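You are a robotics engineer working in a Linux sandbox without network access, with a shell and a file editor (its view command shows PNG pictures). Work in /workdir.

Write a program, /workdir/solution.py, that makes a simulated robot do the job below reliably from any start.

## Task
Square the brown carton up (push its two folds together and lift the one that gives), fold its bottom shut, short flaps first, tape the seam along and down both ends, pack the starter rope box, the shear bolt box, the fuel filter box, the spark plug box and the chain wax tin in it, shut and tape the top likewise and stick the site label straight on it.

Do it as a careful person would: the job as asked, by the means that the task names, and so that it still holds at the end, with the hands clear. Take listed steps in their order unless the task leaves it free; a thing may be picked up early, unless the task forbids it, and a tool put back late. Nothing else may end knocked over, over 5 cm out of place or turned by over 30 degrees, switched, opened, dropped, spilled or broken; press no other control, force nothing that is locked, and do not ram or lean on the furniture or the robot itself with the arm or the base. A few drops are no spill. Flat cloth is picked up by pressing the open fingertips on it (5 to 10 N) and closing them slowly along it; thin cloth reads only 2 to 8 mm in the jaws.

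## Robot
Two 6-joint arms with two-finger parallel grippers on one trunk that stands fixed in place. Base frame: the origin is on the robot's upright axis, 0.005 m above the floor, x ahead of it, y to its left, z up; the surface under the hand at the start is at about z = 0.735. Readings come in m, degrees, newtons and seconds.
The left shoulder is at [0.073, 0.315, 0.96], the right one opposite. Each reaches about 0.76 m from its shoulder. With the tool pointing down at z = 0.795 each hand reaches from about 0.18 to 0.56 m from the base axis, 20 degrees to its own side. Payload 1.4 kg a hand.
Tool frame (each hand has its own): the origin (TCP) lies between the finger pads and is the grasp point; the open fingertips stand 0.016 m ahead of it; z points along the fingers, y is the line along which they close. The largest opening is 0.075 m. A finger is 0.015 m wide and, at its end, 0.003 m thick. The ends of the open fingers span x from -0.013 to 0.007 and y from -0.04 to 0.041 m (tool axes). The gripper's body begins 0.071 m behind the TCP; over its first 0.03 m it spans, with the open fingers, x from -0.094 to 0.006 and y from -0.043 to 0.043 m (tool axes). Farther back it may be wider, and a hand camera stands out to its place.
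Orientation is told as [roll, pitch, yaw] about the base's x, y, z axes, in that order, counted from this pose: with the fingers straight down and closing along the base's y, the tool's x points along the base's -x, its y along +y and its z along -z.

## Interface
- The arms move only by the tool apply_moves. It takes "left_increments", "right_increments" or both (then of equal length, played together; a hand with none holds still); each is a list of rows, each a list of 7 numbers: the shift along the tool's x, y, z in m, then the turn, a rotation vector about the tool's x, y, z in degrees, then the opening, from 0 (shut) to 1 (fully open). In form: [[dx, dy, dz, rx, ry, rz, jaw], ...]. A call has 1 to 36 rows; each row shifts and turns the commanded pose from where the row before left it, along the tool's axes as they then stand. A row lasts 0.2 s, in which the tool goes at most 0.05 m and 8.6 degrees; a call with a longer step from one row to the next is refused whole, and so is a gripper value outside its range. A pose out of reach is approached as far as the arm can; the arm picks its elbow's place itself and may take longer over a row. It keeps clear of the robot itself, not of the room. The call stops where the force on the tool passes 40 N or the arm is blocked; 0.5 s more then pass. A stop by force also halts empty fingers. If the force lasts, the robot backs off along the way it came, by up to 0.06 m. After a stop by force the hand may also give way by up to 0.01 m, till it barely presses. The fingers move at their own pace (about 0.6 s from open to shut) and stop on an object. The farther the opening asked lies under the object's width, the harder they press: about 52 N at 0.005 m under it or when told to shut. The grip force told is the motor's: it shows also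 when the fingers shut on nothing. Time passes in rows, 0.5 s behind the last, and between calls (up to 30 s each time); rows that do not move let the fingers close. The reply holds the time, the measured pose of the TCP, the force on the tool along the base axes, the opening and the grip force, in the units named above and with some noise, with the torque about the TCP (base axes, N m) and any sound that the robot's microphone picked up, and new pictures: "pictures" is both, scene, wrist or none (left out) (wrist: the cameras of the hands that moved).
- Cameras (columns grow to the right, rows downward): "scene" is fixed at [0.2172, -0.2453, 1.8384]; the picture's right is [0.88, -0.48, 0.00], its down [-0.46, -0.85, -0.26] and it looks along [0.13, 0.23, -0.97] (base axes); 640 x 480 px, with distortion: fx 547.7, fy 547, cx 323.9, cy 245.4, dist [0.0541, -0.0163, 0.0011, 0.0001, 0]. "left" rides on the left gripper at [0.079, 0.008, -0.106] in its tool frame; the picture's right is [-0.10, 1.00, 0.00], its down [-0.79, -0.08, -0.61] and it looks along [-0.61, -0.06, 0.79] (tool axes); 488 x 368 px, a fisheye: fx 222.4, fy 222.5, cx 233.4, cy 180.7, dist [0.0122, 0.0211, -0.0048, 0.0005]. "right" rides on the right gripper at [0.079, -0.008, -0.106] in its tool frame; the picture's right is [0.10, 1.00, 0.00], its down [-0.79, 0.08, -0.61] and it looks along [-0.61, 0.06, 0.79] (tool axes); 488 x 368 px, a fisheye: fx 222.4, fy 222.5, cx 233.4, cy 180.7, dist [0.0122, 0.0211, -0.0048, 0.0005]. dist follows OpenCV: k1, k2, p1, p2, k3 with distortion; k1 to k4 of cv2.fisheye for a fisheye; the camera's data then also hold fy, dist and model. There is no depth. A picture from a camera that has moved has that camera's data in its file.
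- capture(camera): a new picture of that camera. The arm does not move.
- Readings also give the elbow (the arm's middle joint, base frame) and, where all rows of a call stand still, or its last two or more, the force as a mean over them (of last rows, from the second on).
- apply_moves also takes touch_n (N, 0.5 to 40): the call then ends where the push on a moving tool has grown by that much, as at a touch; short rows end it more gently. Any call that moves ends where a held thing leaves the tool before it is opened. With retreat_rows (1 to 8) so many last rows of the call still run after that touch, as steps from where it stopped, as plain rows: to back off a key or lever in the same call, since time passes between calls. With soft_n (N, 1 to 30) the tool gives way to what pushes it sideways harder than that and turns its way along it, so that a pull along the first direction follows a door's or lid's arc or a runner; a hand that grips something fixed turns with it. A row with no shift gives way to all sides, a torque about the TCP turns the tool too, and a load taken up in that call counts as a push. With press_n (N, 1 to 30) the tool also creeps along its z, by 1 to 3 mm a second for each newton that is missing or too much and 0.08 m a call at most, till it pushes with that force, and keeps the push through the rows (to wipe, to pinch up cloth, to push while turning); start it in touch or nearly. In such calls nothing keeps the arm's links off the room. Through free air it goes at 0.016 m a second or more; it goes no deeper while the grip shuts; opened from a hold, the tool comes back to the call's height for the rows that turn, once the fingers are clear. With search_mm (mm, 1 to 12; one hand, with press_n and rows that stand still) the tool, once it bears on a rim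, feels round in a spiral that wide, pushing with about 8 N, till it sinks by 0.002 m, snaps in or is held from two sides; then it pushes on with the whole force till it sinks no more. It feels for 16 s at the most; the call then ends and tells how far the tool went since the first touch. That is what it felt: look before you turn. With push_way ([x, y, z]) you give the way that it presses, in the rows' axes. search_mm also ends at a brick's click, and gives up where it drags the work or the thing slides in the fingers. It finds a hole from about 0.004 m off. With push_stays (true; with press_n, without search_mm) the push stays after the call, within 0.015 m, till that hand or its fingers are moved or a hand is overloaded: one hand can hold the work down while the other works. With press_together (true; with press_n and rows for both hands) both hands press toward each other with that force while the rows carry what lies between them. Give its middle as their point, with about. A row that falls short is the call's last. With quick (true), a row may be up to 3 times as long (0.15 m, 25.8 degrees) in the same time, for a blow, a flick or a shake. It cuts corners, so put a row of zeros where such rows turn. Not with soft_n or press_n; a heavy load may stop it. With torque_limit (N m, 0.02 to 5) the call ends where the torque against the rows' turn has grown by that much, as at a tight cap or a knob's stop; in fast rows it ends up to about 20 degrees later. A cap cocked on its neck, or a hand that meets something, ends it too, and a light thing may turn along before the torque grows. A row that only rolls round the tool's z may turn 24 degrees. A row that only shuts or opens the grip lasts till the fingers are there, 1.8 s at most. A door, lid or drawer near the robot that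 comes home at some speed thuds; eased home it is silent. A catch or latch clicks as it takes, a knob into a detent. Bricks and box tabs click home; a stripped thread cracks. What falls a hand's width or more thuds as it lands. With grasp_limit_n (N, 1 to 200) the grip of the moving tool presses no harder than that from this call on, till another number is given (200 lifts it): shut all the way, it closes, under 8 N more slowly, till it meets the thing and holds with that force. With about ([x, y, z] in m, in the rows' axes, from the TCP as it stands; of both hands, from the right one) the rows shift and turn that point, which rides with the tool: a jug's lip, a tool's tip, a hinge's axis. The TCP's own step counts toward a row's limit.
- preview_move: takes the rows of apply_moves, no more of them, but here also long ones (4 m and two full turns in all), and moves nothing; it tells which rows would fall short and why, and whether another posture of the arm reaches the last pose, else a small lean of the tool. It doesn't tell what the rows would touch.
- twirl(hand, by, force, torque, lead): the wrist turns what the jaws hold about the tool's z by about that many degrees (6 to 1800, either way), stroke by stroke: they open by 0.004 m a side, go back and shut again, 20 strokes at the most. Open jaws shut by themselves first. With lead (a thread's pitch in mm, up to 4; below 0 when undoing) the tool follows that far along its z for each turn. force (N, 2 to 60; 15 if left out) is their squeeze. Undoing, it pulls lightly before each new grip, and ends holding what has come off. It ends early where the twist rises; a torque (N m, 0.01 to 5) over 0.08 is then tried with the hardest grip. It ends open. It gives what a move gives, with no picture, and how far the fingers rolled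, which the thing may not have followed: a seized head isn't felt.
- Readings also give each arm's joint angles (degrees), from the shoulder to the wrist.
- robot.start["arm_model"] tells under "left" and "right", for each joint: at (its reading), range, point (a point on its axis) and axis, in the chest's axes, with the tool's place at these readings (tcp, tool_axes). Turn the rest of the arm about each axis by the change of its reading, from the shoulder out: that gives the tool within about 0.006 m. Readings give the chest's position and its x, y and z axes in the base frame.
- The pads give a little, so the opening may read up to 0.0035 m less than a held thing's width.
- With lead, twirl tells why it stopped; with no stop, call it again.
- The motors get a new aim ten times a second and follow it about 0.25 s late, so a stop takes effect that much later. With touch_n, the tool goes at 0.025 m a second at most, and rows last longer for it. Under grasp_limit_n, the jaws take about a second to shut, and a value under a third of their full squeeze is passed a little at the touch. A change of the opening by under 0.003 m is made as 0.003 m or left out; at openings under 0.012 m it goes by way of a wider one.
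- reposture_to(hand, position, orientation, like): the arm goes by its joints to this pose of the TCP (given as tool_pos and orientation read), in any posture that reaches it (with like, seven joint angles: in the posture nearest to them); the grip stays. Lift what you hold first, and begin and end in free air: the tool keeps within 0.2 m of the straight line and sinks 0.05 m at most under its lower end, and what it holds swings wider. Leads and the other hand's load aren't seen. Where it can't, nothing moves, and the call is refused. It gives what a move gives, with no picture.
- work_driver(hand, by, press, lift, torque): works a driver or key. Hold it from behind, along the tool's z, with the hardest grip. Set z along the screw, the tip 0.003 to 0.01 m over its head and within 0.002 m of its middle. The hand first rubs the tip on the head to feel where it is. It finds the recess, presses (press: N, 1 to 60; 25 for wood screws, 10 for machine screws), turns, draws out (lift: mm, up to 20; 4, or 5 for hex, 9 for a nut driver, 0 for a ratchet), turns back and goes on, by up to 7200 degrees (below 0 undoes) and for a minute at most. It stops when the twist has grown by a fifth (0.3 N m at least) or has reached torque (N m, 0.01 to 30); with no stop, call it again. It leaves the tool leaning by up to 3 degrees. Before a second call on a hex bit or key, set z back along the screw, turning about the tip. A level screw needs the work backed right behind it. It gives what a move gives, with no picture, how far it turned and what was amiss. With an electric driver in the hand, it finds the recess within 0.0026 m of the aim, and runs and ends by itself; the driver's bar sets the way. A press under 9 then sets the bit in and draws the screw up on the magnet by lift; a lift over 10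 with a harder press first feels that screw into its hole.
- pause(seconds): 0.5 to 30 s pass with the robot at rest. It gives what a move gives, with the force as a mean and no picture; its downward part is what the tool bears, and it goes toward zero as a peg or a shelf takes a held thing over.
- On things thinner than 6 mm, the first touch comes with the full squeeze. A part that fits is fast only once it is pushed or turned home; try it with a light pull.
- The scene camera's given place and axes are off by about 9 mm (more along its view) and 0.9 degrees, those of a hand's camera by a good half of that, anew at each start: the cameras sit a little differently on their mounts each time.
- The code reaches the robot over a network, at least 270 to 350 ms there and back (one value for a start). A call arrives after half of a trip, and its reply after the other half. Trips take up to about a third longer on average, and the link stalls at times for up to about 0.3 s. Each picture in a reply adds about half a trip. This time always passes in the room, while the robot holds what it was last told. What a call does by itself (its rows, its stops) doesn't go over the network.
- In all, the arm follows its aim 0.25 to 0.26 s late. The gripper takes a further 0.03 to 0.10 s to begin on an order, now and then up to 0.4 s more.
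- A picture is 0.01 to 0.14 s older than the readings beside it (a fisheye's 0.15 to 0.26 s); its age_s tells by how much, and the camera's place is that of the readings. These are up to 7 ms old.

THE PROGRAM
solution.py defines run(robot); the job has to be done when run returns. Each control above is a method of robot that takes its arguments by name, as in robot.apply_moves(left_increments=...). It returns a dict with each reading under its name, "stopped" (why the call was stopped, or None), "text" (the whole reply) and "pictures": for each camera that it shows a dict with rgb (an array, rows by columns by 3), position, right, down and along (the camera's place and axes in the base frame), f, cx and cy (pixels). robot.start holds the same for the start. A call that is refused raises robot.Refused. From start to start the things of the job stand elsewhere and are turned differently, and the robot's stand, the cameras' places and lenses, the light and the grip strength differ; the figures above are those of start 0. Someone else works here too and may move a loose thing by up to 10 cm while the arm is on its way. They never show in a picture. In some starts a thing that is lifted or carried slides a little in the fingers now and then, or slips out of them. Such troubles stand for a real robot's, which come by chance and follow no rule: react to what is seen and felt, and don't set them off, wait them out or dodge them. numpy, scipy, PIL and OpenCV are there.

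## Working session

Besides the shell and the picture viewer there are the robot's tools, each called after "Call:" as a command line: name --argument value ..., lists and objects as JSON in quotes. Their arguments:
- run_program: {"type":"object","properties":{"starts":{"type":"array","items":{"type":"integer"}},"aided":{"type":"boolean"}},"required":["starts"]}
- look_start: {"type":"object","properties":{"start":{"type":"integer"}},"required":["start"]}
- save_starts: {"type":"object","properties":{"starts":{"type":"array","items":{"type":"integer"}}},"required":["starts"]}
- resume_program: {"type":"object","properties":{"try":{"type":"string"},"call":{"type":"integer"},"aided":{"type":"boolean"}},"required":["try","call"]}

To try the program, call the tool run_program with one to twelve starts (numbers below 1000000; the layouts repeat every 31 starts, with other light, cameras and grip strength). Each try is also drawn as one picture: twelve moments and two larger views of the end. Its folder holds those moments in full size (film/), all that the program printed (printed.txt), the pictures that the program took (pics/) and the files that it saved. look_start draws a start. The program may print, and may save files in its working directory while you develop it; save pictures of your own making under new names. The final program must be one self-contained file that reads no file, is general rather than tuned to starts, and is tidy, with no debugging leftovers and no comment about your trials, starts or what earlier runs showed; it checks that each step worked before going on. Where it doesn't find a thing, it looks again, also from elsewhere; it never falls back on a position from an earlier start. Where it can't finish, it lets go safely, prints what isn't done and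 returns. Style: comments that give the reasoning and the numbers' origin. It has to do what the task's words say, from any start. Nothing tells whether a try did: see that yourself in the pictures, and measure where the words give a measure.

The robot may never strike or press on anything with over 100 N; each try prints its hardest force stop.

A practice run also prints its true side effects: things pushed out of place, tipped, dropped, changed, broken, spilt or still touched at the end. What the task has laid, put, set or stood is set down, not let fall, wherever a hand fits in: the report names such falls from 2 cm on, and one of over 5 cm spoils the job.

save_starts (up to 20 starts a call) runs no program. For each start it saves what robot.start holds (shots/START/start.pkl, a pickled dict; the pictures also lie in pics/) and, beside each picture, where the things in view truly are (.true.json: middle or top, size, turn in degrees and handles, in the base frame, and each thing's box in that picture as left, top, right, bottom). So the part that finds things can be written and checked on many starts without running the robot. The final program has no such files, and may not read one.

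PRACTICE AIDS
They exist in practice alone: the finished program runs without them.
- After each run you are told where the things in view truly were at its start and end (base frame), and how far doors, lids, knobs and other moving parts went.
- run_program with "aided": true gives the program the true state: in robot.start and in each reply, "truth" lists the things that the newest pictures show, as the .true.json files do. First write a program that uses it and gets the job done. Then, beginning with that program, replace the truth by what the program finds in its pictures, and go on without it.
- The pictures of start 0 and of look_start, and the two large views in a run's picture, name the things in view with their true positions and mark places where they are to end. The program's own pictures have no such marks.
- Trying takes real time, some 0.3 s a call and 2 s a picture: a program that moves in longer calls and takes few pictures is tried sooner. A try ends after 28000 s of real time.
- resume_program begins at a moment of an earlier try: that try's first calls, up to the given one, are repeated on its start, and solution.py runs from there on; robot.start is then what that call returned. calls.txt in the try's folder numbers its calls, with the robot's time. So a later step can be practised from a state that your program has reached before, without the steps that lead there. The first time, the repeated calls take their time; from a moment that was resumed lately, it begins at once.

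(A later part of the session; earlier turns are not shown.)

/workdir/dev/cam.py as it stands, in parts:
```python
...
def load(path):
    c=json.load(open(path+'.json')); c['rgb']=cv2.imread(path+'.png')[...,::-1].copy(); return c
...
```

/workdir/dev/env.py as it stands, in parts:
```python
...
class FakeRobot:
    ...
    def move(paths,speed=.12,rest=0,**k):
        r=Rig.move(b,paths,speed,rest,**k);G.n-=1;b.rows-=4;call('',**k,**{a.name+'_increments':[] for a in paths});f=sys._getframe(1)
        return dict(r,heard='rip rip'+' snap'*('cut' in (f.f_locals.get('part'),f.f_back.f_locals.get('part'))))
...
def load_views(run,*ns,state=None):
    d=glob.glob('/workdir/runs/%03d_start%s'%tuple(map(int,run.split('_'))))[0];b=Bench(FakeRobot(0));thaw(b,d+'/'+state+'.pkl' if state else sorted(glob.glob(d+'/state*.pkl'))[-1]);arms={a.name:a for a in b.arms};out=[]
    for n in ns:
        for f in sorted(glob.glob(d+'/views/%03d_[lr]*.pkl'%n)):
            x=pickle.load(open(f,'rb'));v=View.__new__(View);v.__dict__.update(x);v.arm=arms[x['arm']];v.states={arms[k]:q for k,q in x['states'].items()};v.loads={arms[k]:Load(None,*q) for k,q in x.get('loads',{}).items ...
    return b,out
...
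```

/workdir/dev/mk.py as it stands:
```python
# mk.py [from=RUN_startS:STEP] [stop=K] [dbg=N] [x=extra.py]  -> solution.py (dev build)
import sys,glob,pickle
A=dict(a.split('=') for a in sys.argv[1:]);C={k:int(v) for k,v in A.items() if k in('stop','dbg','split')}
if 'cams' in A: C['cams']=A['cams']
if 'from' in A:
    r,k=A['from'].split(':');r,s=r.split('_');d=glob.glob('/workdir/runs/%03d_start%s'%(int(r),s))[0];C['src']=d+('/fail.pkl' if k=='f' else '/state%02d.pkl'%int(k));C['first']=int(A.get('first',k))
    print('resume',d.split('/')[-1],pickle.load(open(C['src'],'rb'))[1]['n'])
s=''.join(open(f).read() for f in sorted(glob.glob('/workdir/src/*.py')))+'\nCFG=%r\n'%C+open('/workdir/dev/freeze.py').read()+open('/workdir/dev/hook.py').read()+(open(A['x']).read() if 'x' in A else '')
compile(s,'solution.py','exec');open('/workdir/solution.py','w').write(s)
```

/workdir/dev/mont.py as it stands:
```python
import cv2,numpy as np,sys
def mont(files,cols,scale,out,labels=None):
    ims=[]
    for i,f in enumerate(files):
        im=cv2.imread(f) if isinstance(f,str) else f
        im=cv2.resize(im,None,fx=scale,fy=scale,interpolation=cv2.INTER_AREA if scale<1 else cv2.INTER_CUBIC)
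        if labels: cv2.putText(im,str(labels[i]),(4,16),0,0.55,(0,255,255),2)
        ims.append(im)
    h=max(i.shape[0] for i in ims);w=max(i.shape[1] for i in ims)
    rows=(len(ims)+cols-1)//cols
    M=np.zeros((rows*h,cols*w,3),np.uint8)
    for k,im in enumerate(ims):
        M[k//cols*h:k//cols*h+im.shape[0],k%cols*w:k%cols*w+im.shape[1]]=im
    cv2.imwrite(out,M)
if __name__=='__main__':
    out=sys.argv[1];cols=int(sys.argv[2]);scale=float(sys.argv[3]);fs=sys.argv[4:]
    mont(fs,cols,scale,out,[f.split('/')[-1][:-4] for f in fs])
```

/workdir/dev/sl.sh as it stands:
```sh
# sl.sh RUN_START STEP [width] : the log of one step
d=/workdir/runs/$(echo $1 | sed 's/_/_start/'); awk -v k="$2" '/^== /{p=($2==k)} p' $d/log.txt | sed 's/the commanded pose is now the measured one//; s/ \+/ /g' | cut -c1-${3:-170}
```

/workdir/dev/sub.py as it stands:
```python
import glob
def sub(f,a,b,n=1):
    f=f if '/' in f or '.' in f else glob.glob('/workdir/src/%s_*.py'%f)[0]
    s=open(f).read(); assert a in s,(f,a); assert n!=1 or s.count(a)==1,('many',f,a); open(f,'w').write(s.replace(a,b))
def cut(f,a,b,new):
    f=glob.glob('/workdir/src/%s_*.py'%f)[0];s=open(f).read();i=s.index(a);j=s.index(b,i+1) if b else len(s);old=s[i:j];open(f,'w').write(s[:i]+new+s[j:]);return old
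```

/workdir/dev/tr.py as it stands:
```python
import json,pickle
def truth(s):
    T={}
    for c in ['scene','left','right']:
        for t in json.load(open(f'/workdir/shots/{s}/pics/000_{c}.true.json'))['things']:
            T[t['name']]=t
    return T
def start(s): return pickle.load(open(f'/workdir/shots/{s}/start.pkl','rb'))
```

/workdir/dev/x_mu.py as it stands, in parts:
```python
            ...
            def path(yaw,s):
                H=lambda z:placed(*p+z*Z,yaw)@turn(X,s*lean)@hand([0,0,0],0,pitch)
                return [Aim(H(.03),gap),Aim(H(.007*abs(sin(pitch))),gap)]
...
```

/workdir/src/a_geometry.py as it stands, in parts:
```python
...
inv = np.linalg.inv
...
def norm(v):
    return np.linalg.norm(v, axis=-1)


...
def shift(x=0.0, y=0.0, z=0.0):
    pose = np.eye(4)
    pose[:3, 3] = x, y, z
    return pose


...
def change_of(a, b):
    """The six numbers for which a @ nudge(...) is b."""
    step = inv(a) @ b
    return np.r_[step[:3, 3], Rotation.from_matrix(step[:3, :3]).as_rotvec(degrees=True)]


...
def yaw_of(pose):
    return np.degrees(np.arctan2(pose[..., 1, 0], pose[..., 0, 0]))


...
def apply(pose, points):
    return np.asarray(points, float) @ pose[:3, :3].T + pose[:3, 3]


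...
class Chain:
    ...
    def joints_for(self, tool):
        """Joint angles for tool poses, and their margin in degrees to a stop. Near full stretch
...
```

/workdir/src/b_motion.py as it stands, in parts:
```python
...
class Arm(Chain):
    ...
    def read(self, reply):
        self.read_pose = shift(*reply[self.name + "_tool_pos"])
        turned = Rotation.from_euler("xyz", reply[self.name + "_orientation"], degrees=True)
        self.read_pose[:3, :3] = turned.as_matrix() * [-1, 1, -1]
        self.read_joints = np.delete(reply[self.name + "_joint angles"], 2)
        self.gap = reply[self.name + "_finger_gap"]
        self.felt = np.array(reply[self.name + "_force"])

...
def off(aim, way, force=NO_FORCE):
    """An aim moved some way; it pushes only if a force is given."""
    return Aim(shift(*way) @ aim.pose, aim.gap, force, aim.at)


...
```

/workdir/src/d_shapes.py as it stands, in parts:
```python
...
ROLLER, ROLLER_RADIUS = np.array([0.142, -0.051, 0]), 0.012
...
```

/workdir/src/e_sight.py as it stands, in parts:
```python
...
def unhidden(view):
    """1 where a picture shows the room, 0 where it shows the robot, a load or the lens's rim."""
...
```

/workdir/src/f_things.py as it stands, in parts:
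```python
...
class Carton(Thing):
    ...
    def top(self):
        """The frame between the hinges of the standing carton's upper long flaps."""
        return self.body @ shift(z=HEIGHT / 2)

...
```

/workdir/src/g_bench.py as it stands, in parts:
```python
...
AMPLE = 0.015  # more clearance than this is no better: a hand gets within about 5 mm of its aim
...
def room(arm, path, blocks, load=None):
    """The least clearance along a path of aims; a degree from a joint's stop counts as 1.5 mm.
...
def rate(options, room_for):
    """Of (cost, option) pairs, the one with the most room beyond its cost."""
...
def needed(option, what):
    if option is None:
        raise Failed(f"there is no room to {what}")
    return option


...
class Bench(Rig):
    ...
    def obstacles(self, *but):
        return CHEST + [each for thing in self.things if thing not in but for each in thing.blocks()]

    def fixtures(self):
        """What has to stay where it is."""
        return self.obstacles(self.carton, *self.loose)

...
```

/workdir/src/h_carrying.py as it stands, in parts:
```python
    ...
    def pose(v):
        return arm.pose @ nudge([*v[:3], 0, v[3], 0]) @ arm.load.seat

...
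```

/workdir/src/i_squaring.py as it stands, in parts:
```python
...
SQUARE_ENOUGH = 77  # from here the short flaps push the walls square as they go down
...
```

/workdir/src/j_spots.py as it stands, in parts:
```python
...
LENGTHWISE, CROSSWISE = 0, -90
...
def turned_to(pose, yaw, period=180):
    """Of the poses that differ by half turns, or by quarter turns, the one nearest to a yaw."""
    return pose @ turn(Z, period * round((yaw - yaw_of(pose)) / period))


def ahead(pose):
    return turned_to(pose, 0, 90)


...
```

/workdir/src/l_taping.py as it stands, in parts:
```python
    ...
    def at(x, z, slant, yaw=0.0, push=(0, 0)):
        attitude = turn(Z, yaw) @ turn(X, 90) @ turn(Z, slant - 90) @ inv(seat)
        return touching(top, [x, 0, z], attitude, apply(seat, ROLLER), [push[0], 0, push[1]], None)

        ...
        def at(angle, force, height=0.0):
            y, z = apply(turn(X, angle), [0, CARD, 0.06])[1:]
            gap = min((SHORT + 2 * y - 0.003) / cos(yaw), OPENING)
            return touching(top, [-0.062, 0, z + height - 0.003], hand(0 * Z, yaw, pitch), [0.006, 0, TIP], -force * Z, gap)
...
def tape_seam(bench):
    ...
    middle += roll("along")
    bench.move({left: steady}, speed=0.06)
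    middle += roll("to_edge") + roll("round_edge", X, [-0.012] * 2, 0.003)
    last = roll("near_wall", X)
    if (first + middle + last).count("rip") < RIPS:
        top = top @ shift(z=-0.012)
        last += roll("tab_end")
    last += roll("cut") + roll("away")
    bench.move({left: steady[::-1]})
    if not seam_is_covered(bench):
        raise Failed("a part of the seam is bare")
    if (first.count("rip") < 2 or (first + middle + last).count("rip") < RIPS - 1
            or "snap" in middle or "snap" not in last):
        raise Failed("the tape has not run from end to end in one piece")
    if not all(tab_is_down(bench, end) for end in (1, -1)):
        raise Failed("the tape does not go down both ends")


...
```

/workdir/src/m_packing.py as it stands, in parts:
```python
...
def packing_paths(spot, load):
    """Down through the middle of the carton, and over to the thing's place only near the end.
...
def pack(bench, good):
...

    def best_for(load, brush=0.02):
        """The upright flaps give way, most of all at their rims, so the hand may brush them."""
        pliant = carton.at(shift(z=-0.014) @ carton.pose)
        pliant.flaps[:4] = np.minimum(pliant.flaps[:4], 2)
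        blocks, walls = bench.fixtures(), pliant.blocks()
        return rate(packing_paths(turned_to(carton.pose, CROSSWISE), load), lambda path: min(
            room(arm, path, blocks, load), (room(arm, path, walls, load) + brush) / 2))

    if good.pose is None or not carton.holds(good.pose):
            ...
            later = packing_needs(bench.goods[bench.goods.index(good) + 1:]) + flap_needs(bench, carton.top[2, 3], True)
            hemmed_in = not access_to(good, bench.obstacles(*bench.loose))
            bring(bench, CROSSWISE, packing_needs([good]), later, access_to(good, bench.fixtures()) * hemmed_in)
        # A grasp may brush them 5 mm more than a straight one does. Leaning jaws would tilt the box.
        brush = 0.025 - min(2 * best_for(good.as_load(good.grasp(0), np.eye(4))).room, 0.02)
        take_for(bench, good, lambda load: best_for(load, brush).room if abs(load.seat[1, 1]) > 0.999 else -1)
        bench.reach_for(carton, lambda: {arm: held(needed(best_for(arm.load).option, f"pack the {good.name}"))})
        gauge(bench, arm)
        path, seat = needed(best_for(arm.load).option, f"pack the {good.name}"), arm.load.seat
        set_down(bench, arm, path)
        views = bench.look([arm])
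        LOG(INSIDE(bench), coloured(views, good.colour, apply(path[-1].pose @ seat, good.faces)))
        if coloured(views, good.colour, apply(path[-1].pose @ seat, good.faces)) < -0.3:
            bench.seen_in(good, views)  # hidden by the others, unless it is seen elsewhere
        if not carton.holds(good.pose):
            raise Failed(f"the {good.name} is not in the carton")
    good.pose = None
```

```bash
cd /workdir && cat > /tmp/t1.py <<'E'
exec(open('/workdir/dev/env.py').read())
import traceback
b,vs=load_views('149_150',187,195,201,210,state='state09')
good=b.goods[1];arm=b.left;carton=b.carton
print(carton.pose[:2,3],yaw_of(carton.pose))
for v in vs:
    ld=v.loads.get(arm)
    print(v.n, list(v.loads), v.states[arm][0] if isinstance(v.states[arm],tuple) else v.states[arm])
    if ld is None: continue
    ld=ld._replace(thing=good)
    pliant = carton.at(shift(z=-0.014) @ carton.pose)
    pliant.flaps[:4] = np.minimum(pliant.flaps[:4], 2)
    blocks, walls = b.fixtures(), pliant.blocks()
    res=[]
    for k,(c,p) in enumerate(packing_paths(turned_to(carton.pose, CROSSWISE), ld)):
        s=min(room(arm, p, blocks, ld), (room(arm, p, walls, ld) + .02) / 2)
        res.append((min(s,AMPLE)-c,k,arm.joints_for(np.array([a.pose for a in p]))))
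    for s,k,(q,m) in sorted(res,key=lambda r:-r[0])[:3]: print('   ',round(s,4),k,q[0].round(),m.round())
E
python3 /tmp/t1.py
```

```text
[ 0.397 -0.022] -120.3034547357827
187 [<__main__.Arm object at 0x7f418ee84440>, <__main__.Arm object at 0x7f418f1ffed0>] [ 47.5    33.114  62.391  76.521 111.335 109.367]
    0.009 23 [ 47.  33.  62.  79. 111. 108.] [ 9. 17. 20. 20. 20.]
    0.009 3 [ 45.  28.  70.  65.  75. -75.] [23. 23. 33. 37. 38.]
    0.0077 2 [ 45.  28.  70.  65.  75. -75.] [23. 23. 25. 29. 29.]
195 [<__main__.Arm object at 0x7f418ee84440>, <__main__.Arm object at 0x7f418f1ffed0>] [ 44.097  27.892  69.604  64.508  74.54  -74.968]
    0.0102 3 [ 44.  27.  70.  66.  74. -76.] [22. 23. 35. 39. 40.]
    0.0099 23 [ 48.  34.  59.  81. 112. 109.] [ 7. 16. 19. 19. 19.]
    0.0088 11 [ 45.  27.  70.  66.  74. -75.] [22. 23. 34. 38. 39.]
201 [<__main__.Arm object at 0x7f418ee84440>, <__main__.Arm object at 0x7f418f1ffed0>] [ 47.724  33.515  60.89   78.115 112.13  109.268]
    0.01 23 [ 48.  33.  60.  81. 112. 109.] [ 7. 16. 19. 19. 19.]
    0.01 3 [ 45.  27.  70.  66.  74. -75.] [22. 23. 34. 38. 39.]
    0.0085 11 [ 45.  27.  69.  66.  75. -75.] [22. 22. 34. 38. 39.]
210 [<__main__.Arm object at 0x7f418ee84440>, <__main__.Arm object at 0x7f418f1ffed0>] [ 44.797  25.58   73.007  61.525  76.134 -69.867]
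    0.0103 3 [ 44.  27.  70.  66.  74. -76.] [22. 23. 35. 39. 39.]
    0.01 23 [ 48.  33.  59.  81. 112. 109.] [ 7. 16. 19. 19. 19.]
    0.0088 11 [ 45.  27.  69.  66.  74. -75.] [22. 23. 34. 38. 39.]
```

```bash
cd /workdir && grep -H "tab #" runs/149_start15[2345]/log.txt; cat src/e_sight.py | sed -n 1,110p
```

```text
runs/149_start152/log.txt:  tab #135 [76 72]
runs/149_start152/log.txt:  tab #137 []
runs/149_start152/log.txt:  tab #314 [77 74]
runs/149_start152/log.txt:  tab #316 [66]
runs/149_start153/log.txt:  tab #119 [67 67]
runs/149_start153/log.txt:  tab #121 [81 68]
runs/149_start153/log.txt:  tab #288 [75 76]
runs/149_start153/log.txt:  tab #290 []
runs/149_start154/log.txt:  tab #134 [77 69]
runs/149_start154/log.txt:  tab #136 [59 55]
runs/149_start154/log.txt:  tab #305 [67 67]
runs/149_start154/log.txt:  tab #307 []
runs/149_start155/log.txt:  tab #134 [67 67]
runs/149_start155/log.txt:  tab #136 []
runs/149_start155/log.txt:  tab #302 [69 68]
runs/149_start155/log.txt:  tab #304 []


# ---------------------------------------------------------------- finding things in pictures

# Colours with the table taken as neutral grey of brightness 1: the hue and how far it may be off,
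# the least and greatest saturation, and the least brightness.
COLOURS = {"card": (31, 7, 0.25, 0.6, 0.35), "roll": (24, 14, 0.45, 1, 0.45),
           "blue": (220, 20, 0.22, 1, 0.6), "red": (0, 11, 0.28, 1, 0.5),
           "green": (124, 30, 0.22, 1, 0.4), "yellow": (47, 8, 0.36, 1, 0.6),
           "orange": (20, 7, 0.36, 1, 0.6), "handle": (0, 15, 0.22, 1, 0.45),
           "white": (0, 360, -1, 0.16, 1.3), "table": (0, 360, -1, 0.09, 0.62)}


def ramp(value, width):
    return np.clip(value / width, -1, 1)


def sample(image, pixels):
    """An image's values at pixels of any shape; zero outside."""
    grid = np.float32(pixels).reshape(len(pixels), -1, 2)
    values = cv2.remap(image, grid, None, cv2.INTER_LINEAR)
    return values.reshape(pixels.shape[:-1] + image.shape[2:])


def rims(faces, count=6):
    """Points round each face, close enough together for a fisheye's bent lines."""
    shares = (np.arange(count) / count)[:, None]
    points = faces[:, :, None] + (np.roll(faces, -1, 1) - faces)[:, :, None] * shares
    return points.reshape(len(faces), 4 * count, 3)


def silhouette(view, faces):
    mask = np.zeros(view.rgb.shape[:2], np.uint8)
    points = apply(view.inverse, rims(faces))
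    points = points[points[..., 2].max(1) > 0]
    # The part of a face that is behind the camera is cut off, by drawing it toward the foremost point.
    foremost = np.take_along_axis(points, points[..., 2:].argmax(1)[:, None], 1)
    behind = np.minimum(points[..., 2:], 0)
    for outline in view.pixels(points + (foremost - points) * behind / (behind - foremost[..., 2:])):
        cv2.fillPoly(mask, [np.int32(outline * 16)], 1, shift=4)
    return mask


def unhidden(view):
    """1 where a picture shows the room, 0 where it shows the robot, a load or the lens's rim."""
    rows, columns = view.rgb.shape[:2]
    hidden = np.uint8(norm(np.dstack(np.meshgrid(range(columns), range(rows))) - view.centre)
                      > 1.08 * view.focal[0])
    for arm, (_, gap) in view.states.items():
        frames = arm.links(view.joints(arm))
        wedge = np.array([[a[i - 1], a[i], b[i], b[i - 1]] for a, b in zip(FINGER, FINGER[1:])
                          for i in range(4)]) + gap / 2 * Y
        hidden |= silhouette(view, apply(frames[-1], np.vstack([wedge, wedge * [1, -1, 1], PALM])))
        balls = moved(view.inverse, body_balls(frames))
        for ball in balls[(balls[:, 3] > 0.01) & (balls[:, 2] > balls[:, 3])]:
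            size = view.focal[0] * np.arcsin(ball[3] / norm(ball[:3]))
            cv2.circle(hidden, np.int32(view.pixels(ball[:3])).tolist(), int(size), 1, -1)
    for arm, load in view.loads.items():
        for pose, half in load.blocks:
            hidden |= silhouette(view, apply(arm.links(view.joints(arm))[-1] @ pose, CUBE * half))
    return 1 - cv2.dilate(hidden, np.ones((9, 9)))


def balance(views):
    """Learn the table's colour in one camera: the bluish grey among all that is seen at its height."""
    ground = np.mgrid[0.3:0.62:0.01, -0.45:0.45:0.01, 0:1].reshape(3, -1).T
    shown = np.vstack([sample(view.rgb * unhidden(view)[..., None], view.project(ground))
                       for view in views]).astype(float)
    shown = shown[shown.min(1) > 50]
    warmth = (shown[:, 0] - shown[:, 2]) / shown.sum(1)
    low, high = np.percentile(warmth, [8, 40])
    return np.median(shown[(warmth > low) & (warmth < high)], axis=0)


def prepare(view):
    if not view.maps:
        view.maps["hsv"] = cv2.cvtColor(np.float32(view.rgb / view.arm.grey), cv2.COLOR_RGB2HSV)
        view.maps["hsv"][view.rgb.min(-1) > 225, 1] = 0  # overexposed, it has lost the light's tint
        view.maps["unhidden"] = unhidden(view)


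def evidence(view, colour):
    """For each pixel: 1 if it has the colour, -1 if not, 0 if that can't be told."""
    prepare(view)
    if colour == "gun":
        return np.maximum(evidence(view, "handle"), evidence(view, "roll"))
    if colour not in view.maps:
        hue, saturation, value = np.moveaxis(view.maps["hsv"], -1, 0)
        middle, off, least, most, bright = COLOURS[colour]
        found = np.min([ramp(off - np.abs(wrap(hue - middle)), 3), ramp(value - bright, 0.15),
                        ramp(saturation - least, 0.1)], axis=0)
        pale = ramp(most + 0.04 * (most == 1) - saturation, 0.04)
        # What is too deep a brown for card may be tape on it as well as the roll beside it.
        found = np.minimum(found, np.maximum(pale, 0) if colour == "card" else pale)
        # Closing wipes out print and slits.
        found = cv2.morphologyEx(np.float32(found), cv2.MORPH_CLOSE, np.ones((5, 5)))
        view.maps[colour] = found * view.maps["unhidden"]
    return view.maps[colour]


def coloured(views, colour, faces, but=CUBE[:0]):
    """Whether some faces show a colour, from -1 to 1, where some others would not cover them."""
    said = np.concatenate([evidence(view, colour)[silhouette(view, faces) > silhouette(view, but)]
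                           for view in views])
    return said.sum() / (np.abs(said).sum() + 30)


CELL = 0.005
GROUND = np.dstack(np.mgrid[0.05:0.95:CELL, -0.85:0.85:CELL])
```

```bash
cd /workdir && cat > /tmp/t2.py <<'E'
exec(open('/workdir/dev/env.py').read())
ims=[]
for r,n in (('149_152',137),('149_153',290),('149_154',307),('149_155',136),('149_155',304),('149_153',121)):
    b,vs=load_views(r,n,state='state05')
    v=vs[0];im=v.rgb[...,::-1].copy();u=unhidden(v)
    cv2.drawContours(im,cv2.findContours(u,cv2.RETR_LIST,cv2.CHAIN_APPROX_NONE)[0],-1,(255,0,255),1);ims.append(im)
cv2.imwrite('/workdir/v/a.png',np.vstack([np.hstack(ims[:3]),np.hstack(ims[3:])]))
E
python3 /tmp/t2.py
```

```text
(no output)
```

View /workdir/v/a.png

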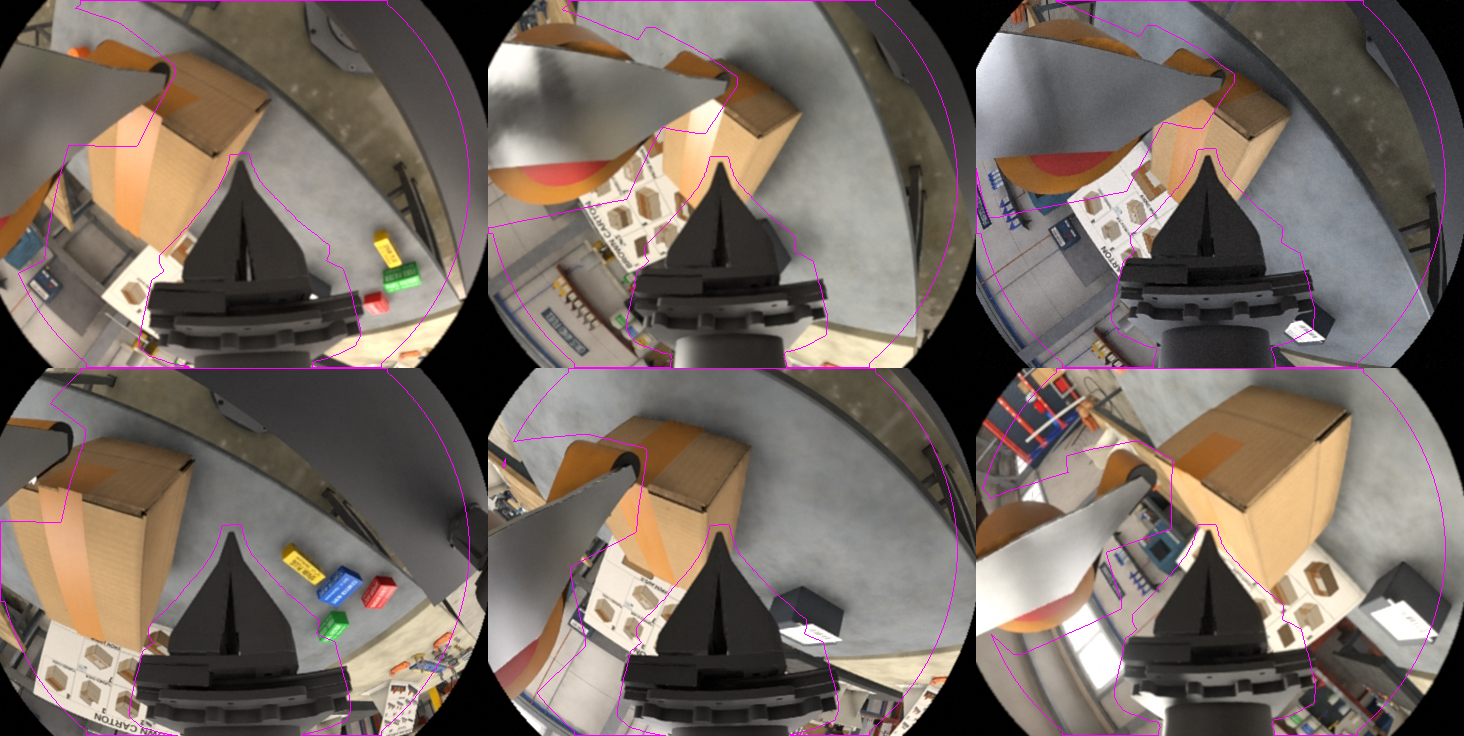

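```bash
cd /workdir && cp -r src /tmp/src_bak23 && cat > /tmp/e.py <<'E'
exec(open('/workdir/dev/sub.py').read())
sub('l','''    bench.move({left: steady[::-1]})
''','''    aside = off(right.aim, -0.07 * top[:3, 1])  # or the gun would hide the near wall
    bench.move({left: steady[::-1], right: [aside if room(right, [aside], blocks) > 0 else right.aim]})
''')
sub('m','''    def best_for(load, brush=0.02):''','''    def best_for(load, brush=0.02, most_turn=180):''')
sub('m','''        return rate(packing_paths(turned_to(carton.pose, CROSSWISE), load), lambda path: min(
            room(arm, path, blocks, load), (room(arm, path, walls, load) + brush) / 2))
''','''        options = [(cost, path) for cost, path in packing_paths(turned_to(carton.pose, CROSSWISE), load)
                   if norm(change_of(arm.aim.pose, path[0].pose)[3:]) <= most_turn]
        return rate(options, lambda path: min(room(arm, path, blocks, load),
                                              (room(arm, path, walls, load) + brush) / 2))
''')
sub('m','''needed(best_for(arm.load).option, f"pack the {good.name}"), arm.load.seat''','''needed(best_for(arm.load, most_turn=90).option, f"pack the {good.name}"), arm.load.seat''')
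E
python3 /tmp/e.py; cat src/k_flaps.py; cat > dev/x_sq3.py <<'E'
SQUARING=[(min(a,124),*r) for a,*r in SQUARING];SQUARE_ENOUGH=55
E
python3 dev/mk.py stop=6 dbg=0 x=dev/x_sq3.py
```

```text
# ---------------------------------------------------------------- folding the flaps

WAY_BACK = 6  # so many of a path's last aims let the flap rise again
HALF_FOLDED = 48  # where a flap comes to rest that has been pushed level


def hinge_of(top, flap, arm):
    """The frame in the hinge of a flap that is on an arm's side; odd ones are short."""
    return top @ (shift(0, arm.side * LONG / 2, -CARD) if flap % 2 else shift(y=arm.side * SHORT / 2))


def fold_stages(flap):
    """The flap's angle, the push (a crease takes about 1.8 N m a metre), and how far the fingertip
    is out and up from where it pushes."""
    push = 4.5 if flap % 2 else 7
    return [(0, 0, 0.012, 0.06), (0, 0, 0.012, 0), (0, 0, 0, 0), (4, push / 2, 0, 0),
            *((angle, push, 0, 0) for angle in range(15, 91, 15)), (91, 1.3 * push, 0, 0),
            (75, push / 3, 0, 0), (60, 0, 0, 0), (45, 0, 0, 0), (35, 0, 0.004, 0), (25, 0, 0.012, 0),
            (15, 0, 0.012, 0.06)]


def folding_paths(top, flap, arm):
    for pitch, lean in itertools.product((15, 28, 3), (30, 40)):
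        yield abs(pitch - 15) / 1e4 + (lean - 30) / 3000, [
            astride(hinge_of(top, flap, arm), arm, apply(turn(X, angle), [0, CARD + out, 0.056]) + up * Z,
                    (push * cos(angle), push * sin(max(angle, 20))), pitch, lean, 0.036)
            for angle, push, out, up in fold_stages(flap)]


def backing_paths(top, flap, arm, folded):
    """The other hand takes the push: low on its own flap, or on the wall once that flap is folded."""
    height, rise, gap, leans = (-0.014, 1, OPENING, (48, 57)) if folded else (0.02, 1.5, 0.05, (20, 28))
    for pitch, lean in itertools.product((15, 28, 3), leans):
        yield abs(pitch - 15) / 1e4 + (lean - leans[0]) / 3000, [
            astride(hinge_of(top, flap, arm), arm, np.array([0, CARD + out, height + rise * up]),
                    (push * cos(angle), 0), pitch, lean, gap) for angle, push, out, up in fold_stages(flap)]


def overfolding_paths(top, arm):
    """Bent right down into the carton, the short flaps spring back to level. The fingers are shut
    and have their straight side toward the hinge."""
    for yaw in (90, 82, 74):
        def at(angle, force, out=0.0):
            pitch = np.interp(angle, [61, 90, 140, 155], [46, 36, 23, 16])
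            flap = hinge_of(top, 1, arm) @ turn(X, arm.side * angle)
            tip = apply(flap, [0, arm.side * (CARD + out + 0.0075 * abs(cos(pitch + angle))), 0.054])
            return Aim(hand(tip, yaw_of(top) - arm.side * yaw, pitch), 0, -arm.side * force * flap[:3, 1])
        yield (90 - yaw) / 3000, [
            at(35, 0, 0.06), at(42, 0), at(55, 2), *(at(angle, 4.5) for angle in (70, 85, 100, 120, 140, 155)),
            at(140, 1), at(120, 0), at(100, 0), at(75, 0), at(50, 0, 0.03), at(35, 0, 0.06)]


def flap_needs(bench, height, short):
    """The left flap goes first."""
    top = placed(0, 0, height, 90 * short)
    return [Need(arm, list(paths)) for arm in bench.arms for paths in
            [folding_paths(top, short, arm), backing_paths(top, short, arm, arm is bench.left),
             overfolding_paths(top, arm)][:2 + short]]


def push_flaps(bench, paths_for, flaps, angle):
    """Follow paths after which some flaps should rest at an angle. Held down for some seconds, a
    crease springs back less. Returns views of the carton."""
    carton = bench.carton
    paths = bench.reach_for_carton(paths_for, "fold the flaps")
    bench.move({arm: path[:-WAY_BACK] for arm, path in paths.items()}, speed=0.055, rest=25)
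    LOG('  folded', STATE(bench), TRUE())
    short_by = max(arm.miss[2] for arm in paths)
    bench.move({arm: path[-WAY_BACK:] for arm, path in paths.items()}, speed=0.06)
    if short_by > 0.025:
        raise Failed("a flap did not give")
    carton.flaps[flaps] = angle
    views = bench.views_of(carton.body[:3, 3], bench.arms)
    bench.find(carton, views)
    return views


def fold_flaps(bench):
    """Push the flaps on both sides level, one after the other: pushed at once, only the weaker of
    them would give. Returns their numbers."""
    carton = bench.carton
    flaps = [(round(yaw_of(inv(carton.pose) @ ahead(carton.pose)) / 90) + 1 + arm.side) % 4 for arm in bench.arms]
    for worker, flap in zip(bench.arms, flaps):
        def paths_for(arm):
            top = ahead(carton.top)
            return (folding_paths(top, flap, arm) if arm is worker else
                    backing_paths(top, flap, arm, carton.flaps[flap ^ 2] > HALF_FOLDED / 2))
        if carton.flaps[flap] < HALF_FOLDED - 12:
            views = push_flaps(bench, paths_for, flap, HALF_FOLDED)
            unfolded = carton.at(carton.pose)
            unfolded.flaps[flap] = 0
            stands = coloured(views, "card", *(apply(carton.pose, each.faces) for each in (unfolded, carton)))
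            LOG('  stands', stands)
            if stands > 0.3:
                carton.become(unfolded)
                raise Failed("a flap still stands")
    return flaps
```

Call:
run_program --starts '[3,4]' --aided true

```text
start 3: the program ran to its end; ended at 495 s after 142 calls; force stops 1, the hardest at 40 N; side effects: sp gun is still touched; picture: runs/150_start3/film.png
truly, at the start (base frame, m): brown carton middle [0.422, -0.038, 0.743], turned -60.0 degrees; starter rope box middle [0.396, 0.312, 0.753], turned 151.0 degrees; brown carton inside top [0.383, -0.06, 0.82], turned -60.0 degrees; shear bolt box middle [0.568, 0.333, 0.756], turned -64.0 degrees; fuel filter box middle [0.428, 0.145, 0.76], turned -136.0 degrees; spark plug box middle [0.316, 0.21, 0.754], turned 13.0 degrees; chain wax tin middle [0.5, -0.513, 0.759], turned 35.0 degrees; site label middle [0.542, 0.187, 0.817], turned -74.0 degrees; brown carton left bottom flap middle [0.331, -0.05, 0.75], turned to 0.0 degrees (shut 90.0, open 0.0); brown carton front bottom flap middle [0.345, -0.083, 0.743], turned to 0.0 degrees (shut 90.0, open 0.0); brown carton back bottom flap middle [0.42, -0.212, 0.752], turned to 0.0 degrees (shut 90.0, open 0.0); brown carton left wall middle [0.404, -0.008, 0.75], turned to 2.0 degrees (shut 90.0, open 0.0); brown carton right bottom flap middle [0.441, -0.241, 0.746], turned to -0.0 degrees (shut 90.0, open 0.0); brown carton back wall middle [0.497, -0.168, 0.752], turned to 178.0 degrees (shut 90.0, open 0.0); brown carton left top flap middle [0.478, 0.035, 0.75], turned to 0.0 degrees (shut 90.0, open 0.0); brown carton front top flap middle [0.499, 0.006, 0.743], turned to 0.0 degrees (shut 90.0, open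 0.0)
truly, at the end (base frame, m): brown carton middle [0.388, -0.003, 0.868], turned -170.0 degrees; starter rope box middle [0.396, 0.312, 0.753], turned 151.0 degrees; brown carton inside top [0.4, -0.078, 0.913], turned -170.0 degrees; shear bolt box middle [0.568, 0.333, 0.756], turned -64.0 degrees; fuel filter box middle [0.428, 0.145, 0.76], turned -136.0 degrees; spark plug box middle [0.316, 0.21, 0.754], turned 13.0 degrees; chain wax tin middle [0.5, -0.513, 0.759], turned 35.0 degrees; site label middle [0.542, 0.187, 0.817], turned -74.0 degrees; red tape gun middle [0.215, -0.11, 1.091], turned 12.0 degrees; brown carton right bottom flap middle [0.329, -0.09, 0.909], turned to 98.4 degrees (shut 90.0, open 0.0); brown carton right wall middle [0.292, -0.097, 0.868], turned to 91.0 degrees (shut 90.0, open 0.0); brown carton front bottom flap middle [0.394, -0.04, 0.918], turned to 90.7 degrees (shut 90.0, open 0.0); brown carton right top flap middle [0.292, -0.097, 0.783], turned to 0.7 degrees (shut 90.0, open 0.0); brown carton front top flap middle [0.388, -0.003, 0.779], turned to 0.1 degrees (shut 90.0, open 0.0); brown carton back bottom flap middle [0.41, -0.116, 0.918], turned to 90.6 degrees (shut 90.0, open 0.0); brown carton left bottom flap middle [0.475, -0.066, 0.909], turned to 98.0 degrees (shut 90.0, open 0.0)
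truly, parts that move: brown carton left bottom flap turns from 90 (shut) to 0 (open) degrees: 0 at the start, 0 to 163.9 on the way, 98 at the end; brown carton front bottom flap turns from 90 (shut) to 0 (open) degrees: 0 at the start, -1.5 to 90.7 on the way, 90.7 at the end; brown carton back bottom flap turns from 90 (shut) to 0 (open) degrees: 0 at the start, -8.5 to 90.7 on the way, 90.6 at the end; brown carton left wall turns from 90 (shut) to 0 (open) degrees: 2 at the start, 2 to 134.2 on the way, 91 at the end; brown carton right bottom flap turns from 90 (shut) to 0 (open) degrees: -0 at the start, -0.1 to 160.4 on the way, 98.4 at the end; brown carton back wall turns from 90 (shut) to 0 (open) degrees: 178 at the start, 45.8 to 178 on the way, 89 at the end; brown carton left top flap turns from 90 (shut) to 0 (open) degrees: 0 at the start, 0 to 0 on the way, 0 at the end; brown carton front top flap turns from 90 (shut) to 0 (open) degrees: 0 at the start, 0 to 1.5 on the way, 0.1 at the end
Once more, since the carton does not stay square.
Once more, since there is no room to tip the carton.

start 4: the program ran to its end; ended at 436 s after 126 calls; force stops 0; side effects: sp gun is still touched; picture: runs/150_start4/film.png
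truly, at the start (base frame, m): brown carton middle [0.389, -0.015, 0.744], turned -109.0 degrees; starter rope box middle [0.534, 0.338, 0.754], turned 88.0 degrees; brown carton inside top [0.347, -0.001, 0.821], turned -109.0 degrees; shear bolt box middle [0.333, 0.441, 0.757], turned 163.0 degrees; fuel filter box middle [0.401, 0.171, 0.761], turned 179.0 degrees; spark plug box middle [0.4, 0.297, 0.755], turned 26.0 degrees; chain wax tin middle [0.383, -0.511, 0.76], turned -23.0 degrees; site label middle [0.534, 0.197, 0.817], turned -83.0 degrees; label feeder middle [0.56, 0.2, 0.78], turned -83.0 degrees; red tape gun middle [0.451, -0.324, 0.771], turned -2.0 degrees; brown carton left bottom flap middle [0.319, 0.045, 0.75], turned to 0.0 degrees (shut 90.0, open 0.0); brown carton left wall middle [0.4, 0.018, 0.75], turned to 2.0 degrees (shut 90.0, open 0.0); brown carton front bottom flap middle [0.305, 0.013, 0.744], turned to 0.0 degrees (shut 90.0, open 0.0); brown carton right wall middle [0.33, -0.191, 0.746], turned to 2.0 degrees (shut 90.0, open 0.0); brown carton right top flap middle [0.41, -0.218, 0.746], turned to -0.0 degrees (shut 90.0, open 0.0); brown carton right bottom flap middle [0.249, -0.164, 0.746], turned to -0.0 degrees (shut 90.0, open 0.0)
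truly, at the end (base frame, m): brown carton middle [0.429, -0.056, 0.869], turned 177.0 degrees; starter rope box middle [0.534, 0.338, 0.754], turned 88.0 degrees; brown carton inside top [0.425, -0.133, 0.913], turned 177.0 degrees; fuel filter box middle [0.401, 0.171, 0.761], turned 179.0 degrees; spark plug box middle [0.4, 0.297, 0.755], turned 26.0 degrees; chain wax tin middle [0.383, -0.511, 0.76], turned -23.0 degrees; site label middle [0.534, 0.197, 0.817], turned -83.0 degrees; red tape gun middle [0.238, -0.124, 1.108], turned -1.0 degrees; brown carton right wall middle [0.313, -0.128, 0.869], turned to 89.5 degrees (shut 90.0, open 0.0); brown carton right bottom flap middle [0.35, -0.13, 0.91], turned to 97.4 degrees (shut 90.0, open 0.0); brown carton right top flap middle [0.313, -0.127, 0.784], turned to 0.3 degrees (shut 90.0, open 0.0); brown carton front bottom flap middle [0.427, -0.094, 0.919], turned to 90.8 degrees (shut 90.0, open 0.0); brown carton front top flap middle [0.429, -0.057, 0.78], turned to 0.6 degrees (shut 90.0, open 0.0); brown carton back bottom flap middle [0.422, -0.172, 0.919], turned to 90.7 degrees (shut 90.0, open 0.0); brown carton back wall middle [0.42, -0.21, 0.869], turned to 90.5 degrees (shut 90.0, open 0.0); brown carton left bottom flap middle [0.498, -0.136, 0.91], turned to 98.3 degrees (shut 90.0, open 0.0)
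truly, parts that move: brown carton left bottom flap turns from 90 (shut) to 0 (open) degrees: 0 at the start, 0 to 160.6 on the way, 98.3 at the end; brown carton left wall turns from 90 (shut) to 0 (open) degrees: 2 at the start, 2 to 134.5 on the way, 89.5 at the end; brown carton front bottom flap turns from 90 (shut) to 0 (open) degrees: 0 at the start, -1.5 to 90.8 on the way, 90.8 at the end; brown carton right wall turns from 90 (shut) to 0 (open) degrees: 2 at the start, 2 to 134.5 on the way, 89.5 at the end; brown carton right top flap turns from 90 (shut) to 0 (open) degrees: -0 at the start, -0 to 0.3 on the way, 0.3 at the end; brown carton right bottom flap turns from 90 (shut) to 0 (open) degrees: -0 at the start, -0 to 162.6 on the way, 97.4 at the end; brown carton back top flap turns from 90 (shut) to 0 (open) degrees: 0 at the start, -0.5 to 0.9 on the way, 0.7 at the end; brown carton back wall turns from 90 (shut) to 0 (open) degrees: 178 at the start, 45.5 to 178 on the way, 90.5 at the end
```

```bash
cd /workdir && for s in 3 4; do for k in 1 2 3; do sh dev/sl.sh 150_$s $k 170; done; grep "tab #" runs/150_start$s/log.txt; done
```

```text
== 1 square the carton up #18 t=47 cpu=10
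 slide [ 0. 0. -0.]
 park tape gun
 fit #20 tape gun [ 0.521 -0.342] [18] m0.66 572 d[-2 2 1] 
 take tape gun |r e[-1 0 -1] 0d F[ 0 -1 1] g21
 down |r e[-1 0 3] 0d F[-1 0 -3] g21
 fit #28 tape gun [ 0.661 -0.426] [-11] m0.73 500 d[7 1 1] 
 fit #30 carton [ 0.454 -0.102] [-60 2 1 1 1 -1] m0.95 988 d[-1 1 0] brown=[0.422, -0.038] -60
 !! #36 {'stopped': 'stopped in row 1 (left hand): the force on the tool passed its limit at 40 N (the readings are from after the stop); '} |l e[-1 2 -1] 1d F[0 1 0] g0 
 FAILED #38 a move ended early (stopped in row 1 (left hand): the force on the tool passed its limit at 40 N (the readings are from after the stop); )
gave True 0 |l e[-1 0 -1] 0d F[1 0 0] g0 |r e[-5 4 -1] 1d F[ 1 -1 1] g69
 fit #41 carton NO [ 0.412 -0.162] [-35 33 1 1 1 -1] m0.11 805 d[-51 -44 25] lw=5 brown=[0.436, -0.058] -62
 fit #41 carton [ 0.467 -0.122] [-61 4 0 1 1 0] m1.00 1032 d[ 4 -4 -1] lw=5 brown=[0.436, -0.058] -62
 FAILED #41 the carton does not stay square
 slide [ 0. 0. -0.]
 fit #45 carton [ 0.465 -0.123] [-62 5 0 1 2 1] m0.96 907 d[-2 -1 0] lw=5 brown=[0.436, -0.058] -62
gave True 7 |l e[-2 0 -2] 0d F[-4 8 8] g0 |r e[-12 8 -6] 3d F[ 0 -4 0] g70
 fit #52 carton [ 0.475 -0.136] [-64 81 0 1 0 1] m0.95 880 d[ 0 1 -3] lw=83 brown=[0.475, -0.126] -65
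== 2 stand it on end #52 t=153 cpu=21
 fit #54 carton [ 0.473 -0.137] [-64 81 0 1 0 1] m0.73 984 d[-2 -1 0] lw=83 brown=[0.475, -0.126] -65
 fit #56 carton NO [ 0.438 -0.074] [-87 94 0 1 0 1] m0.53 835 d[-22 26 21] lw=83
 fit #56 carton [ 0.44 -0.066] [-86 83 0 0 0 1] m0.69 643 d[-20 34 22] lw=83
 FAILED #56 there is no room to tip the carton
 tip [ 0.4 -0.075] -90 ['right'] 0.015
 fit #61 carton [ 0.44 -0.066] [-86 85 1 0 1 0] m0.81 1332 d[0 0 0] lw=83 brown=[0.446, -0.059] -86
 > astride #62 t=216 |l e[-1 1 0] 0d F[ 2 -1 1] g74 |r e[-2 -1 -2] 1d F[-3 0 0] g74 lw=83 brown=[0.446, -0.059] -86
 > pinched #65 t=223 |l e[-1 1 0] 0d F[3 0 2] g74 |r e[10 5 12] 4d F[-1 0 1] g25 bbf=-8 lw=80 brown=[0.458, -0.049] -86
 became 0.8979 0.4799
 fit #69 carton [ 0.4 -0.061] [-91 71 1 -1 -1 0] m0.89 1211 d[0 0 0] lw=71 brown=[0.331, -0.039] -90
== 3 fold the bottom's short flaps #69 t=239 cpu=73
 spot [ 0.4 -0.061] -90 0.01494 here
 fit #71 carton [ 0.401 -0.063] [-90 71 1 1 1 0] m0.66 1423 d[ 1 -2 1] lw=71 brown=[0.331, -0.039] -90
 folded |l e[ -3 3 -10] 2d F[0 0 4] g35 |r e[-2 -4 -3] 1d F[0 0 1] g50 lbf=100 lw=87 brown=[0.325, -0.056] -93
 fit #76 carton [ 0.395 -0.061] [-93 87 0 0 1 61] m0.88 1260 d[-5 2 -3] lbf=58 lw=87 brown=[0.324, -0.055] -93
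 stands -0.8785316
 fit #78 carton [ 0.396 -0.062] [-93 87 -1 1 1 62] m0.78 1276 d[ 1 -1 0] lbf=58 lw=87 brown=[0.324, -0.055] -93
 folded |l e[ 0 1 -3] 0d F[ 1 -1 1] g74 |r e[-1 -3 -6] 1d F[1 0 4] g35 lbf=58 lw=87 rbf=96 brown=[0.323, -0.055] -93
 fit #83 carton [ 0.396 -0.061] [-93 87 -1 58 -1 61] m0.86 1352 d[-1 1 0] lbf=58 lw=87 rbf=56 brown=[0.323, -0.054] -93
 stands -0.7447407
 fit #85 carton [ 0.395 -0.061] [-93 87 0 57 -2 59] m0.84 1020 d[-1 0 0] lbf=58 lw=87 rbf=56 brown=[0.323, -0.054] -93
 folded |l e[-2 11 -3] 2d F[-3 0 1] g0 |r e[-4 -9 -4] 2d F[-2 1 0] g0 lbf=163 lw=87 rbf=160 brown=[0.323, -0.055] -93
 fit #90 carton [ 0.395 -0.061] [-93 87 -1 93 -2 93] m0.85 1363 d[0 0 0] lbf=98 lw=87 rbf=95 brown=[0.323, -0.055] -93
  tab #140 [69 72]
  tab #142 []
== 1 square the carton up #18 t=47 cpu=10
 slide [0.06 0.05 8. ]
 park tape gun
 fit #20 tape gun [ 0.447 -0.321] [-1] m0.80 556 d[2 1 1] 
 take tape gun |r e[-4 1 -3] 0d F[1 0 1] g21
 down |r e[-1 0 1] 0d F[ 3 -1 -2] g21
 fit #28 tape gun [ 0.671 -0.303] [-1] m0.74 458 d[2 0 0] 
 fit #30 carton [ 0.361 -0.085] [-107 2 -1 1 0 1] m0.95 978 d[2 1 1] brown=[0.39, -0.014] -108
 fit #32 carton [ 0.394 -0.155] [-99 2 -1 1 0 1] m0.95 892 d[7 5 2] brown=[0.412, -0.08] -99
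 slide [-0. 0. 0.]
 fit #34 carton [ 0.393 -0.154] [-99 2 0 1 1 1] m0.99 951 d[0 1 0] brown=[0.412, -0.08] -99
gave True 14 |l e[ 0 1 -2] 0d F[ 3 6 10] g0 |r e[-14 19 -6] 5d F[ 0 -10 5] g49
 fit #43 carton [ 0.377 -0.176] [-98 81 0 1 0 1] m0.85 787 d[-15 -5 0] lw=83 brown=[0.385, -0.164] -99
== 2 stand it on end #43 t=133 cpu=21
 tip [ 0.32 -0.125] -102 ['right'] 0.015
 fit #46 carton [ 0.378 -0.176] [-98 81 0 1 0 1] m0.80 1160 d[ 2 -1 1] lw=83 brown=[0.385, -0.164] -99
 > astride #47 t=152 |l e[0 1 1] 0d F[ 0 -1 -2] g0 |r e[-2 1 -1] 1d F[-2 -2 -1] g74 lw=83 brown=[0.385, -0.164] -99
 > pinched #50 t=158 |l e[0 1 1] 0d F[-1 0 -1] g0 |r e[7 5 8] 2d F[0 0 1] g25 bbf=-6 lw=79 brown=[0.402, -0.159] -102
 became 0.8305 0.4558
 fit #54 carton [ 0.318 -0.104] [-102 71 0 0 -1 -1] m0.81 1282 d[0 0 0] lw=73 brown=[0.256, -0.07] -102
== 3 fold the bottom's short flaps #54 t=175 cpu=30
 spot [ 0.318 -0.104] -102 0.015 here
 fit #56 carton [ 0.318 -0.107] [-101 73 1 0 1 1] m0.62 1405 d[ 0 -3 1] lw=73 brown=[0.256, -0.07] -102
 folded |l e[-3 3 -7] 2d F[-1 -1 4] g35 |r e[-2 -1 -1] 1d F[1 1 0] g50 lbf=98 lw=87 brown=[0.248, -0.084] -103
 fit #61 carton [ 0.315 -0.105] [-104 87 1 0 1 59] m0.80 1220 d[-3 2 -2] lbf=57 lw=87 brown=[0.248, -0.084] -103
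 stands -0.93494964
 fit #63 carton [ 0.315 -0.105] [-103 88 0 0 -1 59] m0.68 1354 d[0 0 0] lbf=57 lw=87 brown=[0.248, -0.084] -103
 folded |l e[-2 2 -1] 1d F[-1 0 1] g75 |r e[ 3 -1 4] 1d F[-1 -1 9] g37 lbf=57 lw=87 rbf=86 brown=[0.248, -0.084] -104
 fit #68 carton [ 0.314 -0.103] [-105 87 -1 49 -2 59] m0.80 1230 d[-1 2 -1] lbf=57 lw=87 rbf=49 brown=[0.247, -0.081] -104
 stands -0.59009725
 fit #70 carton [ 0.313 -0.105] [-104 87 0 50 -2 73] m0.68 1068 d[-1 -2 0] lbf=57 lw=87 rbf=49 brown=[0.247, -0.081] -104
 folded |l e[-3 10 -3] 2d F[-2 0 0] g0 |r e[-6 -8 -2] 2d F[0 0 1] g0 lbf=160 lw=87 rbf=162 brown=[0.246, -0.081] -104
 fit #75 carton [ 0.313 -0.103] [-104 87 0 92 -2 94] m0.66 1229 d[0 2 1] lbf=96 lw=87 rbf=97 brown=[0.246, -0.081] -104
  tab #124 [63 58]
  tab #126 [99 84]
```

```bash
cd /workdir && cat > /tmp/t2.py <<'E'
exec(open('/workdir/dev/env.py').read())
ims=[]
for r,n in (('150_3',142),('150_4',126)):
    b,vs=load_views(r,n,state='state06')
    v=vs[0];im=v.rgb[...,::-1].copy();u=unhidden(v)
    cv2.drawContours(im,cv2.findContours(u,cv2.RETR_LIST,cv2.CHAIN_APPROX_NONE)[0],-1,(255,0,255),1);ims.append(im)
    top=ahead(b.carton.top);print(apply(inv(top)@b.right.aim.pose@b.right.load.seat,ROLLER), room(b.right,[off(b.right.aim,-.07*top[:3,1])],b.obstacles(b.carton,b.gun)),b.right.joints_for(off(b.right.aim,-.07*top[:3,1]).pose))
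cv2.imwrite('/workdir/v/a.png',np.hstack(ims))
E
python3 /tmp/t2.py
```

```text
[-0.152  0.001  0.026] -1.0 (array([-21.008, -20.151, 116.416, 105.653,  31.331,  28.498]), np.float64(-17.65272980022708))
[-0.153  0.     0.036] -1.0 (array([-27.783, -29.179, 116.138, 102.875,  31.124,  41.864]), np.float64(-14.875061850853228))
```

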